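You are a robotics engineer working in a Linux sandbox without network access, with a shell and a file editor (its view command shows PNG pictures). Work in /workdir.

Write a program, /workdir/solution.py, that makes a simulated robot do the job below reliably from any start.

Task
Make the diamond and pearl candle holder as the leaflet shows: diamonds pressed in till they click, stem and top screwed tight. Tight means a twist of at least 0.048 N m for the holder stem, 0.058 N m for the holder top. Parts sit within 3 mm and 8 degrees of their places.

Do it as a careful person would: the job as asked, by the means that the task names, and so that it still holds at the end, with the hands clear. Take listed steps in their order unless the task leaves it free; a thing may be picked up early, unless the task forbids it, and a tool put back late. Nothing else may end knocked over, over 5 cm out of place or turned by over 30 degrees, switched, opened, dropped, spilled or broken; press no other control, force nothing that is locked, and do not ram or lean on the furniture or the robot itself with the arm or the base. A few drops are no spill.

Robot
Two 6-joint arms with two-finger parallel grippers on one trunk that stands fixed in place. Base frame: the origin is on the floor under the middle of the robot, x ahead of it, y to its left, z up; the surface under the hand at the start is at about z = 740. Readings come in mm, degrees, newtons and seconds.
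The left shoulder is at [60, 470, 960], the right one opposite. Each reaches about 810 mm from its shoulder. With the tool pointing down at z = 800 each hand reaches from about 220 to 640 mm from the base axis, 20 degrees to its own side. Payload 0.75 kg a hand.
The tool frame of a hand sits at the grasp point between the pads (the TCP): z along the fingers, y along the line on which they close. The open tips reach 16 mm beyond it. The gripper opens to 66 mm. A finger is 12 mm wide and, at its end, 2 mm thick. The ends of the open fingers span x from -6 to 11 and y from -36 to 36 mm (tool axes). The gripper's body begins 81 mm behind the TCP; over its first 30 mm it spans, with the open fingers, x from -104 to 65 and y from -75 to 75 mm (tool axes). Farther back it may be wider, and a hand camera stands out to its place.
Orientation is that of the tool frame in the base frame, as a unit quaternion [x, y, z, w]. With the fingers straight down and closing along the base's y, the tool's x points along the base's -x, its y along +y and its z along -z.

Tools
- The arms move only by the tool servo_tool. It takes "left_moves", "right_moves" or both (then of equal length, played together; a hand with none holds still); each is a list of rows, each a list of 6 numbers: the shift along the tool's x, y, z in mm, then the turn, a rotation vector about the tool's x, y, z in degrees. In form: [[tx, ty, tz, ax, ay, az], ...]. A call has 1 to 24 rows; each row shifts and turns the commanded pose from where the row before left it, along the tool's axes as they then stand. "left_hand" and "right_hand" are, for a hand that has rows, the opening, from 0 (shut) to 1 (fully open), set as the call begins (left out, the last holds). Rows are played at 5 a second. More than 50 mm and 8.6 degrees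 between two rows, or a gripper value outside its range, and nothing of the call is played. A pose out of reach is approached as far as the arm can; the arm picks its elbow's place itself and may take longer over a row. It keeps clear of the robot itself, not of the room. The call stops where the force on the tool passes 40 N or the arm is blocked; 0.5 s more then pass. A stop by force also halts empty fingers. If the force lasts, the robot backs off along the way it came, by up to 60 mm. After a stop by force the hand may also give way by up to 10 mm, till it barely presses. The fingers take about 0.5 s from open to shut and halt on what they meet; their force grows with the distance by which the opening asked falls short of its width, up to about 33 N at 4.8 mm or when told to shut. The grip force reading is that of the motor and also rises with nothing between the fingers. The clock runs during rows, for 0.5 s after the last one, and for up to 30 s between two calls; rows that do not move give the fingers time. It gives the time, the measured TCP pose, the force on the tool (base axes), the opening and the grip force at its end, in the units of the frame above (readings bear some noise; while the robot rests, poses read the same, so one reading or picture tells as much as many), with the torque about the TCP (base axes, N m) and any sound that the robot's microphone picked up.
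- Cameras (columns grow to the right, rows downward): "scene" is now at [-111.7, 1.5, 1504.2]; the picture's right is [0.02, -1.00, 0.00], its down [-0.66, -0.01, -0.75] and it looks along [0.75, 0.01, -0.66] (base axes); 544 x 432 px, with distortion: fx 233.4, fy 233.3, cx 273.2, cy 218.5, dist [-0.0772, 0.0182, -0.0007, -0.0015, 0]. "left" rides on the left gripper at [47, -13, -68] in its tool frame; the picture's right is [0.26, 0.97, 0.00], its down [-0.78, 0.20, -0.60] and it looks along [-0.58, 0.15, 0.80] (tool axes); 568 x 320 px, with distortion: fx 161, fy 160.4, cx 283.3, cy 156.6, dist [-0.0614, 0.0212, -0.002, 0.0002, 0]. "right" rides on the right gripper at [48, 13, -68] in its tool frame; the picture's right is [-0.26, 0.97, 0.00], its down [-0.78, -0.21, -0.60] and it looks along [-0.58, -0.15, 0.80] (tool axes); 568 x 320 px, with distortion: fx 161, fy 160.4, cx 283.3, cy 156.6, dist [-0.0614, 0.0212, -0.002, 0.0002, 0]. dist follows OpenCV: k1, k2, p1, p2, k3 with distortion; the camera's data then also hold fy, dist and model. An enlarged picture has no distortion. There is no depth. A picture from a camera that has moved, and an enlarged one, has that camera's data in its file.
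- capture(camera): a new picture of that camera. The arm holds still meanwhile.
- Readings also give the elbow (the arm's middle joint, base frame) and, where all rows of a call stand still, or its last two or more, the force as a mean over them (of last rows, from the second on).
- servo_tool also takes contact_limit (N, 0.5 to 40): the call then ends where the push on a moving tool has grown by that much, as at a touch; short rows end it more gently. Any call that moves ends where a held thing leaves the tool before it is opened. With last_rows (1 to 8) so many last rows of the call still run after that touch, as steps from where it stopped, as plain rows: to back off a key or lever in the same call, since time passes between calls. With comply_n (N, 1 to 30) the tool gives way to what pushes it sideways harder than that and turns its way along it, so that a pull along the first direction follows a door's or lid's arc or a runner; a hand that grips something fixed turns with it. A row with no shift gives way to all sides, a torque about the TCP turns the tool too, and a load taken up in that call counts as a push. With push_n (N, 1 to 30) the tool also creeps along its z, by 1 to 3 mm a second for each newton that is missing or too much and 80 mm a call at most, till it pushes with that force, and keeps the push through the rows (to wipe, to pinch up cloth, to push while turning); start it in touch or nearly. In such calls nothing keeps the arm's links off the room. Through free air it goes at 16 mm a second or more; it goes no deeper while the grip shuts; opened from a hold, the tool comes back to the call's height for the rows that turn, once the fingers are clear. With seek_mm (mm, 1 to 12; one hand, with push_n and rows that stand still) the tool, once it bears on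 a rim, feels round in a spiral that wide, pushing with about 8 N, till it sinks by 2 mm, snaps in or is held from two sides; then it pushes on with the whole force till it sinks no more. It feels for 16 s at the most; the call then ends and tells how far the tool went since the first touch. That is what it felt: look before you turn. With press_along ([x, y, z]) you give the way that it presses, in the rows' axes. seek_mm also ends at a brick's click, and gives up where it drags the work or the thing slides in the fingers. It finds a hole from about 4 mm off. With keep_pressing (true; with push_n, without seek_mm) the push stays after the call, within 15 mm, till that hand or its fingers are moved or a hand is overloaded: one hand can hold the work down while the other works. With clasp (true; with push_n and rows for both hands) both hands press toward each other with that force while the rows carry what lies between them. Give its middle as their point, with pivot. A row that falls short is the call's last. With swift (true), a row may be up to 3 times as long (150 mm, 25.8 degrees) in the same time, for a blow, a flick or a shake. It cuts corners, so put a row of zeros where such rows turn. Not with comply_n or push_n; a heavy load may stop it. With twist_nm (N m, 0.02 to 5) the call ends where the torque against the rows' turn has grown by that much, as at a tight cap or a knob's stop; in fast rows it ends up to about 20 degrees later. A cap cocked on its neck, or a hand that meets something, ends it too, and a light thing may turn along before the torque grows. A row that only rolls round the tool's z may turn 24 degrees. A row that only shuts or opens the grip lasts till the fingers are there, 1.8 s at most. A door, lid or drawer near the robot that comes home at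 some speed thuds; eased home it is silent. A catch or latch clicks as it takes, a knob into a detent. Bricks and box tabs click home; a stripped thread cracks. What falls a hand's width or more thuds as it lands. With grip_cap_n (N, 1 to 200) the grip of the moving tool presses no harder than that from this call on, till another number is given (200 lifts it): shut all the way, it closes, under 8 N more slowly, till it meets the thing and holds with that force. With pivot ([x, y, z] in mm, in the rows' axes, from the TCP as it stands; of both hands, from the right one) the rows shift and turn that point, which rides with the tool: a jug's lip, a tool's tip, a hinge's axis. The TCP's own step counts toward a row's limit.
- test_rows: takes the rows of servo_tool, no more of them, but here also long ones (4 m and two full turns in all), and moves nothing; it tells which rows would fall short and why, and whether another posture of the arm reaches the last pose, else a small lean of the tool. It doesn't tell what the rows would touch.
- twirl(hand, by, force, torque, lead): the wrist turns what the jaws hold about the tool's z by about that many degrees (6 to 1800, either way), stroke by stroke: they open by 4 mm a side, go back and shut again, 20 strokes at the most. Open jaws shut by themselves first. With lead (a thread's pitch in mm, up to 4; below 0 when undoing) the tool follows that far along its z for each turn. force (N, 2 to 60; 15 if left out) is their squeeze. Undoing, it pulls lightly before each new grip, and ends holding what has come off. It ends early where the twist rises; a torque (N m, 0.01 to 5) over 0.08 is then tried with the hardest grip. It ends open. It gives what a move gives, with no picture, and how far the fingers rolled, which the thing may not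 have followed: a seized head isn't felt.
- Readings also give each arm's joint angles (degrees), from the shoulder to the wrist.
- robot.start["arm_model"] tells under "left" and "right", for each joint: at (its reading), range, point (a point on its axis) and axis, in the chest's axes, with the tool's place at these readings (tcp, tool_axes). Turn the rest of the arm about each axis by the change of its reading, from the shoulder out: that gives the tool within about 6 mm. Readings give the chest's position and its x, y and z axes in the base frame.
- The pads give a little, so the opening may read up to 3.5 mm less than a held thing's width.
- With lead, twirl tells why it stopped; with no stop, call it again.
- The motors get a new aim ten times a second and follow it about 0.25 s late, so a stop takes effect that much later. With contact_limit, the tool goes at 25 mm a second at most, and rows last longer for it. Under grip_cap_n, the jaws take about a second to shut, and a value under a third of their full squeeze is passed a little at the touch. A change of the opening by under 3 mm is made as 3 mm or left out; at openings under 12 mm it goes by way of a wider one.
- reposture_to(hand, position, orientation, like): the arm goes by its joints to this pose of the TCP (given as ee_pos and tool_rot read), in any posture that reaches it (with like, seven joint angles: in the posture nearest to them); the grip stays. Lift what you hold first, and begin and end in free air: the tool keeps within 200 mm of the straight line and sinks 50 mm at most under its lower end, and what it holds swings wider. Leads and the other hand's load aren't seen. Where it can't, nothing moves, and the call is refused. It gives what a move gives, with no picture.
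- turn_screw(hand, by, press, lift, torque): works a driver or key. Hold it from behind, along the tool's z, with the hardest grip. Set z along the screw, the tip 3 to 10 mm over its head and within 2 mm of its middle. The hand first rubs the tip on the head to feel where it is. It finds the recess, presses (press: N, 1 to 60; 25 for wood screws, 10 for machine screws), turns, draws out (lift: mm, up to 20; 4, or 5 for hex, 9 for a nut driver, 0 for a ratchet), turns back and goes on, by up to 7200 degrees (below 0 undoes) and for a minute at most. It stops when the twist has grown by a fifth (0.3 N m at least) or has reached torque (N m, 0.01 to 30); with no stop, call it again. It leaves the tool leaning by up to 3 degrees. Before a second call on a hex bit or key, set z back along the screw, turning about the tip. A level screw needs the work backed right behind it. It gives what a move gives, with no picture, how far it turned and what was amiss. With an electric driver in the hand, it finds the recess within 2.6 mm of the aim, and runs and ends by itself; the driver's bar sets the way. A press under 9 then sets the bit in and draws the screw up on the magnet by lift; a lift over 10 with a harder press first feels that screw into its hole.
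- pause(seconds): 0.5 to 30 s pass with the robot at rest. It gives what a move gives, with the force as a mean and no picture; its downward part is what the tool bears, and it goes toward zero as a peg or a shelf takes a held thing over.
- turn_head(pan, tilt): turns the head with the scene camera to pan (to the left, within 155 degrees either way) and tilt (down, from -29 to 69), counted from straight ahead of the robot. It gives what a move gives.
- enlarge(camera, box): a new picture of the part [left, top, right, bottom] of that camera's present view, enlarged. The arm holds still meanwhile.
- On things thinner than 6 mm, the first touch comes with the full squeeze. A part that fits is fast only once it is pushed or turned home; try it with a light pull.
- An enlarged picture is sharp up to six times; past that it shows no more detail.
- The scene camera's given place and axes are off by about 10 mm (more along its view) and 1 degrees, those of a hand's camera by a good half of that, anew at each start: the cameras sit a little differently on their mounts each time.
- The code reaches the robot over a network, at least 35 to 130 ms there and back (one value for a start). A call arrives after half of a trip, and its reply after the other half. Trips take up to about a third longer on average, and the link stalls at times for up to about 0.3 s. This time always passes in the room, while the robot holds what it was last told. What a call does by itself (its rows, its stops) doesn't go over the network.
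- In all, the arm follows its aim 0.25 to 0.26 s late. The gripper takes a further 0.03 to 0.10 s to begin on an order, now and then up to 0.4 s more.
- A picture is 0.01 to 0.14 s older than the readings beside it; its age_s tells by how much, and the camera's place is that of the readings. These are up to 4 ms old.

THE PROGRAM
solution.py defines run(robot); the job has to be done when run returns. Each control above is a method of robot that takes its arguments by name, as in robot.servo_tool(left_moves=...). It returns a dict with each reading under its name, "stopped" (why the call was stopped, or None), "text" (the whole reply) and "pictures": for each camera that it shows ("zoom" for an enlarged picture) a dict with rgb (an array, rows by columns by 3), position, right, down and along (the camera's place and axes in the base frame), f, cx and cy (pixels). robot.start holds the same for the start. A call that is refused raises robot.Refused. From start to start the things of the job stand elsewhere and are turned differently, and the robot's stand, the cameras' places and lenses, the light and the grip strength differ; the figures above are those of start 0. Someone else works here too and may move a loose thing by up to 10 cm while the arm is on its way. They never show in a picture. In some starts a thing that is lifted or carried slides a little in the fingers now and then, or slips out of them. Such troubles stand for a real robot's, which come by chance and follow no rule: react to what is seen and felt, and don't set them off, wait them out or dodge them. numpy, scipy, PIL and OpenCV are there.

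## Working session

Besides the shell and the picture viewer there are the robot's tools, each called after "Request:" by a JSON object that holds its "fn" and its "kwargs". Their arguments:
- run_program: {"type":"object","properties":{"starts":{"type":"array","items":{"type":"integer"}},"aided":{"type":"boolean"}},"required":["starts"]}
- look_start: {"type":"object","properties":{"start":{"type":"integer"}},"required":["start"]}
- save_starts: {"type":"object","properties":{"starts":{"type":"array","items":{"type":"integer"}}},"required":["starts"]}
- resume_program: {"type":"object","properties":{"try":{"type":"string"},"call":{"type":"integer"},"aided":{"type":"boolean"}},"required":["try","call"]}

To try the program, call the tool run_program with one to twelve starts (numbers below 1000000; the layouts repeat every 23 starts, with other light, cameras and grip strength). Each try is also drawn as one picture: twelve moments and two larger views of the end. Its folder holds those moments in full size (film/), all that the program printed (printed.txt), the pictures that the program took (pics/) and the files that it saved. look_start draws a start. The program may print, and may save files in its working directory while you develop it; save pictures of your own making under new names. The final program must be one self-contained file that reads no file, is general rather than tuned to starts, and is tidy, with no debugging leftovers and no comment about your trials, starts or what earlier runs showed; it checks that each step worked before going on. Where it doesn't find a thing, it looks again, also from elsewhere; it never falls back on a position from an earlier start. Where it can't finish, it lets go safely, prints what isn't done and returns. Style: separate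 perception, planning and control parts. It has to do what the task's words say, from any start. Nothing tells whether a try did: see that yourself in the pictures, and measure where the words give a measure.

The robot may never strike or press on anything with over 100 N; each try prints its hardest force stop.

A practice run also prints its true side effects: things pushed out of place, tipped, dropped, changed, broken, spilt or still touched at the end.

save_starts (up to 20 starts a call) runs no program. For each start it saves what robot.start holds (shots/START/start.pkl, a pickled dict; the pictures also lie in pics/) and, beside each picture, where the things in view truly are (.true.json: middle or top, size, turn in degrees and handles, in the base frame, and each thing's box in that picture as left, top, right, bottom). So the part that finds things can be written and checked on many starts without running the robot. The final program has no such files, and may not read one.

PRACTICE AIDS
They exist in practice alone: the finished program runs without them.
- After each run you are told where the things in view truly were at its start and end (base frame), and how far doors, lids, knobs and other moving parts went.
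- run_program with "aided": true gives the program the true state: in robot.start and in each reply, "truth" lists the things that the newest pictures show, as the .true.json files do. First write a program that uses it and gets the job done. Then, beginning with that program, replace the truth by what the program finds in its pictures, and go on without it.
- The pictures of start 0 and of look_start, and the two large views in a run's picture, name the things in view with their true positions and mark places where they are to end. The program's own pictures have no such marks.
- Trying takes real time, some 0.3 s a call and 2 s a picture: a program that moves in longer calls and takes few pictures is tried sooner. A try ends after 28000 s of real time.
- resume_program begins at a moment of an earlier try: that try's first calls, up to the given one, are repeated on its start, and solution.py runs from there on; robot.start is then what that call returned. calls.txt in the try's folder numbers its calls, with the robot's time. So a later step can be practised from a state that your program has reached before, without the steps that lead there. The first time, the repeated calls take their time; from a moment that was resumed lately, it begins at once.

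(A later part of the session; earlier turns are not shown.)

View /tmp/t.png

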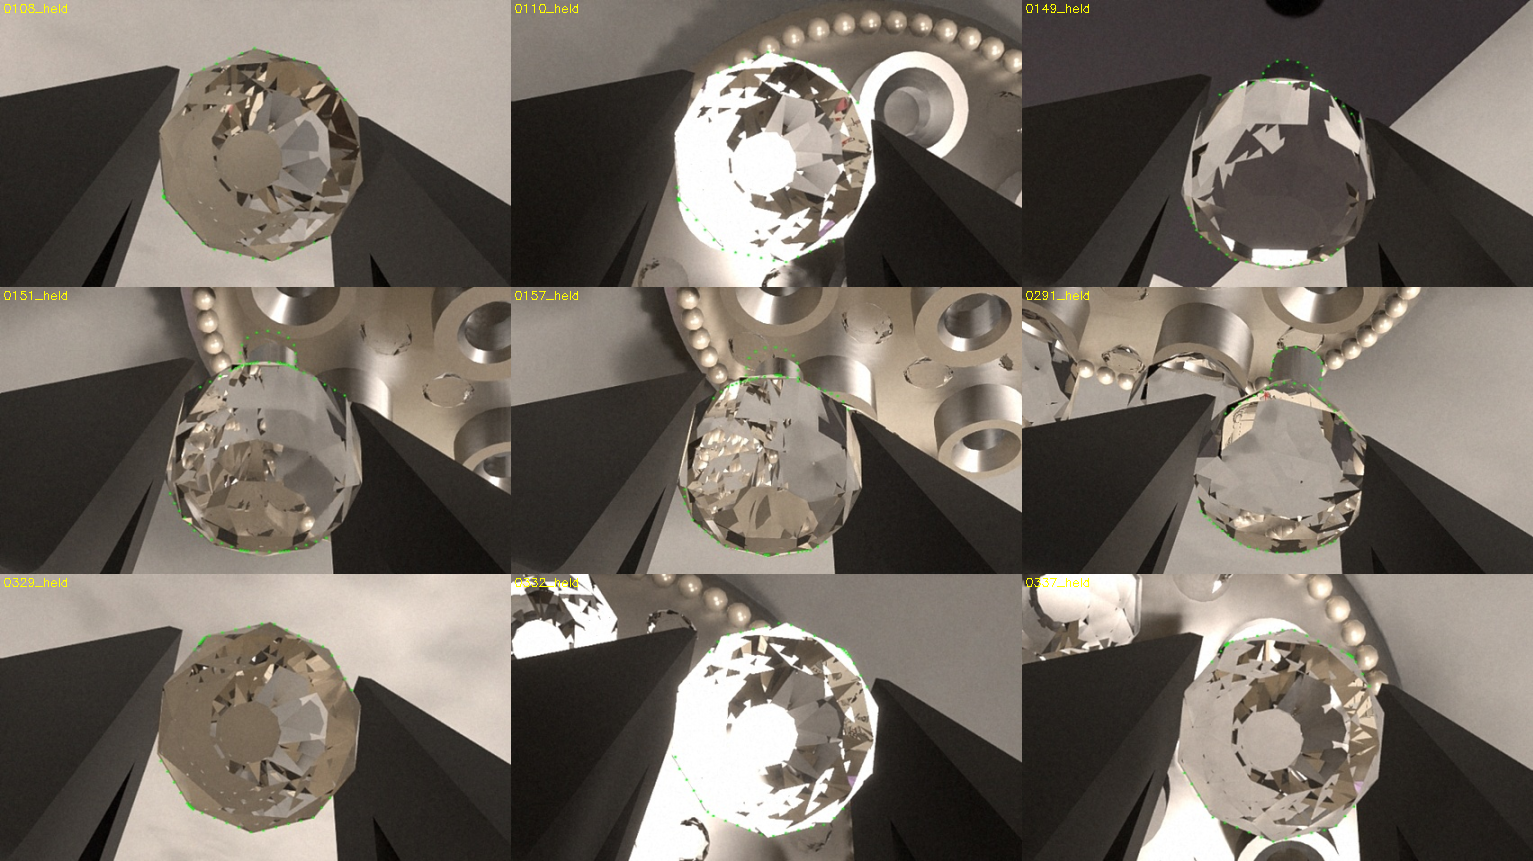

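```bash
cd /workdir; ls; wc -l src/* dev/*
```

```text
__pycache__
dev
pics
runs
shots
solution.py
src
start0
    15 src/00_head.py
   220 src/10_geometry.py
    55 src/15_hand.py
   388 src/20_vision.py
   229 src/22_parts.py
   140 src/25_calibration.py
   174 src/30_survey.py
   113 src/35_closeups.py
   106 src/40_routes.py
   215 src/45_grasps.py
   181 src/50_arm.py
   179 src/60_rig.py
   204 src/70_handling.py
   121 src/90_job.py
     3 dev/build.sh
    16 dev/cam.py
    19 dev/data.py
    26 dev/devlib.py
    80 dev/devrun.py
    28 dev/e1.py
    31 dev/e10.py
    14 dev/e11.py
    20 dev/e12.py
    13 dev/e13.py
    13 dev/e14.py
    17 dev/e15.py
    29 dev/e16.py
    16 dev/e17.py
    21 dev/e18.py
    26 dev/e19.py
    27 dev/e2.py
     8 dev/e20.py
    28 dev/e21.py
    22 dev/e3.py
    36 dev/e4.py
    20 dev/e5.py
    17 dev/e6.py
    30 dev/e7.py
    20 dev/e8.py
    23 dev/e9.py
   121 dev/ex.py
    28 dev/fit2.py
    27 dev/fit3.py
    24 dev/fit4.py
    30 dev/fit5.py
    54 dev/fitcal.py
    20 dev/jlog.py
    30 dev/kin.py
   101 dev/lib.py
     2 dev/mk.sh
    31 dev/servo.py
    20 dev/t1.py
     8 dev/t10.py
     3 dev/t11.py
    22 dev/t12.py
    25 dev/t13.py
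    23 dev/t14.py
    24 dev/t15.py
    34 dev/t16.py
    16 dev/t17.py
     6 dev/t18.py
    37 dev/t2.py
    10 dev/t3.py
    34 dev/t4.py
    13 dev/t5.py
     4 dev/t6.py
    15 dev/t7.py
    18 dev/t8.py
    11 dev/t9.py
    13 dev/tile.py
     3 dev/xb.sh
    48 dev/xlib.py
     3 dev/yb.sh
  3801 total
```

```bash
cd /workdir; cat src/00_head.py src/10_geometry.py src/15_hand.py
```

```text
"""Assembles the diamond and pearl candle holder."""

import math
from dataclasses import dataclass, field, replace
from functools import cached_property, lru_cache

import cv2
import numpy as np
from scipy.spatial.transform import Rotation

TABLE = 740.0
CHEST = 960.0
SIDES = ("left", "right")


# ======================================================================================
# Geometry
# ======================================================================================

X, Y, Z = np.eye(3)
DOWNWARD = np.diag([-1.0, 1.0, -1.0])  # the tool pointing down, its camera on the robot's side


def unit(v):
    v = np.asarray(v, float)
    return v / np.maximum(np.linalg.norm(v, axis=-1, keepdims=True), 1e-12)


def rotation(vector):
    """Rotation matrix of a rotation vector in degrees."""
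    return cv2.Rodrigues(np.radians(np.asarray(vector, float)))[0]


def rotation_vector(matrix):
    """Rotation vector in degrees of a rotation matrix."""
    return Rotation.from_matrix(matrix).as_rotvec(degrees=True)


def angle_between(a, b):
    return math.degrees(math.acos(np.clip(unit(a) @ unit(b), -1, 1)))


def wrap(angle, period=360.0):
    return (angle + period / 2) % period - period / 2


def heading(azimuth, tilt=90.0):
    """Unit vector that leans from the vertical by `tilt` toward `azimuth`."""
    a, t = math.radians(azimuth), math.radians(tilt)
    return np.array([math.cos(a) * math.sin(t), math.sin(a) * math.sin(t), math.cos(t)])


def azimuth_of(v):
    return math.degrees(math.atan2(v[1], v[0]))


def pose(orientation=None, position=(0, 0, 0)):
    T = np.eye(4)
    if orientation is not None:
        T[:3, :3] = orientation
    T[:3, 3] = position
    return T


def inverse(T):
    return pose(T[:3, :3].T, -T[:3, :3].T @ T[:3, 3])


def transform(T, points):
    return np.asarray(points, float) @ T[:3, :3].T + T[:3, 3]


def shifted(T, shift):
    return pose(T[:3, :3], T[:3, 3] + shift)


def turn_onto(a, b):
    """The shortest rotation that takes direction a to direction b."""
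    axis = np.cross(a, b)
    if np.linalg.norm(axis) < 1e-9:
        axis = np.cross(a, X if abs(a[0]) < 0.9 else Y)
    return rotation(unit(axis) * angle_between(a, b))


def axis_pose(position, axis=Z):
    """Pose of a body of revolution."""
    return pose(turn_onto(Z, axis), position)


def flat_pose(x, y, yaw):
    """Pose of a thing whose origin lies on the table."""
    return pose(rotation([0, 0, yaw]), (x, y, TABLE))


def blend(A, B, share):
    turn = rotation_vector(A[:3, :3].T @ B[:3, :3])
    return pose(A[:3, :3] @ rotation(turn * share), A[:3, 3] + (B[:3, 3] - A[:3, 3]) * share)


def circle(radius, height=0.0, count=32, centre=(0.0, 0.0)):
    a = np.arange(count) * 2 * np.pi / count
    return np.c_[centre[0] + radius * np.cos(a), centre[1] + radius * np.sin(a), np.full(count, height)]


def lathe(profile, count=32, centre=(0.0, 0.0)):
    """Corner points of a convex body of revolution given as (radius, height) pairs."""
    return np.vstack([circle(r, h, count, centre) for r, h in profile])


def box(xs, ys, zs):
    return np.array([[x, y, z] for x in xs for y in ys for z in zs], float)


@dataclass
class Solid:
    """A box, or with `round` a cylinder about its z axis, given by half its sizes and a padding."""

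    T: np.ndarray
    half: tuple
    round: bool = False
    padding: float = 0.0
    bore: float = -math.inf

    def distance(self, points):
        local = np.abs((points - self.T[:3, 3]) @ self.T[:3, :3])
        if self.round:
            radius = np.hypot(local[:, 0], local[:, 1])
            excess = np.stack([np.maximum(radius - self.half[0], self.bore - radius), local[:, 2] - self.half[2]])
        else:
            excess = (local - self.half).T
        return np.sqrt((np.maximum(excess, 0) ** 2).sum(0)) + np.minimum(excess.max(0), 0) - self.padding

    def moved(self, T, padding=0.0):
        return replace(self, T=T @ self.T, padding=self.padding + padding)

    def spheres(self):
        """Spheres (x, y, z, radius) along the surface of a cylinder."""
        radius, _, height = self.half
        levels = np.linspace(-height, height, 2 + int(height / 8))
        points = transform(self.T, lathe([(radius, z) for z in levels], 8 if radius < 12 else 20))
        return np.c_[points, np.full(len(points), self.padding)]


def rod(radius, low, high, rounding=0.0, bore=-math.inf, centre=(0.0, 0.0)):
    """An upright cylinder with rounded edges."""
    half = (radius - rounding, radius - rounding, (high - low) / 2 - rounding)
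    return Solid(pose(position=(*centre, (low + high) / 2)), half, True, rounding, bore)


def read_pose(reply, side):
    return pose(Rotation.from_quat(reply[side + "_tool_rot"]).as_matrix(), reply[side + "_ee_pos"])


class Kinematics:
    """A six-joint arm with a spherical wrist; joint angles in degrees."""

    JOINTS = [0, 1, 3, 4, 5, 6]

    def __init__(self, model, chest):
        point = np.array(model["point"])[self.JOINTS] + chest
        axis = np.array(model["axis"])[self.JOINTS]
        at = np.array(model["at"])[self.JOINTS]
        self.limits = np.array(model["range"])[self.JOINTS]
        self.shoulder = point[1]
        upper, fore = point[2] - point[1], point[4] - point[2]
        hand = np.array(model["tcp"]) + chest - point[4]
        self.upper, self.fore, self.hand = (float(np.linalg.norm(v)) for v in (upper, fore, hand))
        self.bend = at[2] - angle_between(upper, fore)
        self.signs = np.sign([axis[0] @ Z, 1, 1, axis[3] @ fore, 1, axis[5] @ hand])

    def chain(self, q):
        """Elbow, wrist and tool pose."""
        a = q * self.signs
        waist = rotation([0, 0, a[0]])
        elbow = self.shoulder + self.upper * heading(a[0], a[1] + self.bend)
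        wrist = elbow + self.fore * heading(a[0], a[1] + a[2])
        R = waist @ rotation([0, a[1] + a[2], 0]) @ rotation([0, 0, a[3]])
        R = R @ rotation([0, a[4], 0]) @ rotation([0, 0, a[5]])
        return elbow, wrist, pose(R, wrist + self.hand * R[:, 2])

    def forward(self, q):
        return self.chain(q)[2]

    def stretch(self, T):
        """Distance from the shoulder to the wrist."""
        return float(np.linalg.norm(T[:3, 3] - self.hand * T[:3, 2] - self.shoulder))

    def solve(self, T, near=None):
        """Joint angles for a tool pose, or None. Of the two wrist postures the one closer to `near`."""
        w = T[:3, 3] - self.hand * T[:3, 2] - self.shoulder
        d = float(np.linalg.norm(w))
        if not 150 < d < self.upper + self.fore - 0.5:
            return None
        at_shoulder = math.degrees(math.acos((d * d + self.upper**2 - self.fore**2) / (2 * d * self.upper)))
        at_wrist = math.degrees(math.acos((d * d + self.fore**2 - self.upper**2) / (2 * d * self.fore)))
        waist, slope = azimuth_of(w), math.degrees(math.acos(w[2] / d))
        lift, fore = slope - at_shoulder - self.bend, slope + at_wrist
        M = (rotation([0, 0, waist]) @ rotation([0, fore, 0])).T @ T[:3, :3]
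        pitch = math.degrees(math.acos(np.clip(M[2, 2], -1, 1)))
        roll, spin = azimuth_of(M[:2, 2]), azimuth_of((-M[2, 0], M[2, 1]))
        options = [
            np.array([waist, lift, fore - lift, wrap(roll + flip), sign * pitch, wrap(spin + flip)]) * self.signs
            for sign, flip in ((1, 0), (-1, 180))
        ]
        return min(options, key=lambda q: abs(q[3] - (0 if near is None else near[3])))

    def margin(self, q):
        """Degrees left to the nearest joint limit."""
        return float(np.minimum(q - self.limits[:, 0], self.limits[:, 1] - q).min())

    def torques(self, q, force, point):
        """Torques in N m with which the joints exert a force at a point that rides with the tool."""
        local = transform(inverse(self.forward(q)), point)
        moved = np.array([transform(self.forward(q + 0.01 * e), local) for e in np.eye(6)])
        return np.degrees((moved - point) @ force / 0.01) / 1000

    def loads(self, q):
        """Rough gravity torques on the joints, N m."""
        elbow, wrist, T = self.chain(q)
        out = heading(q[0] * self.signs[0])
        hand = 0.55 * wrist + 0.45 * T[:3, 3]
        masses = [(0.8, (self.shoulder + elbow) / 2), (0.9, (elbow + wrist) / 2), (0.9, hand)]
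        moment = np.cross(hand - wrist, -Z) * 0.9
        fore = unit(wrist - elbow)
        pitch_axis = rotation(fore * q[3] * self.signs[3]) @ np.cross(Z, out)
        return 0.0098 * np.array([
            0,
            sum(m * (c - self.shoulder) @ out for m, c in masses),
            sum(m * (c - elbow) @ out for m, c in masses[1:]),
            moment @ fore * self.signs[3],
            moment @ pitch_axis,
            0,
        ])


# ======================================================================================
# The hand's own shape, in its tool frame
# ======================================================================================

OPENING = 66.0
TIP = 15.7
PAD_MIDDLE = 3.5
FINGERTIPS = np.array([4.2, 0.0, TIP])  # the middle of the shut fingers' end
# Cross sections of a finger: z, its span in x, and its span outward from half the opening.
FINGER = np.array([
    (-81.0, -22.0, 22.0, 6.0, 28.0),
    (-60.0, -28.0, 28.0, 6.0, 30.0),
    (-45.0, -23.0, 24.0, 6.0, 27.0),
    (-22.0, -14.3, 16.3, 3.8, 18.3),
    (TIP, -0.75, 9.2, -0.1, 1.65),
])


def finger_section(z):
    return [np.interp(z, FINGER[:, 0], FINGER[:, k]) for k in (1, 2, 3, 4)]


def finger_distance(points, gap):
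    """Approximate signed distance of points from the nearer finger."""
    x, y, z = points[..., 0], np.abs(points[..., 1]) - gap / 2, points[..., 2]
    low, high, inner, outer = finger_section(z)
    excess = np.stack([0.95 * np.maximum(low - x, x - high), np.maximum(inner - y, 0.94 * (y - outer)),
                       np.maximum(z - TIP, FINGER[0, 0] - z)])
    return np.linalg.norm(np.maximum(excess, 0), axis=0) + np.minimum(excess.max(0), 0)


def finger_ends(gap):
    """The two fingers' wedge-shaped ends as convex solids."""
    end = np.vstack([box(s[1:3], s[3:5] + gap / 2, s[:1]) for s in FINGER[-2:]])
    return [end, end * [1, -1, 1]]


@lru_cache(maxsize=64)
def hand_spheres(side, gap):
    """Spheres (x, y, z, radius) that stand for the hand in collision tests."""
    points = []
    for z in (TIP, 12, 8, 4, 0, -5, -10, -16, -23, -30, -40, -50, -60, -70):
        low, high, inner, outer = finger_section(z)
        points.append(box(np.linspace(low, high, 3 if z > -20 else 4), (gap / 2 + inner, gap / 2 + outer), (z,)))
    finger = np.vstack(points)
    groups = [
        (np.vstack([finger, finger * [1, -1, 1]]), 0.0),
        (box((-12, 12), (-62, -31, 0, 31, 62), (-98,)), 19.0),
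        (box((56,), (-15 if side == "left" else 15,), (-82,)), 22.0),
        (box((-80, -50), (0,), (-114,)), 32.0),
        (box((0,), (0,), (-135, -170, -205)), 48.0),
    ]
    return np.vstack([np.c_[p, np.full(len(p), r)] for p, r in groups])
```

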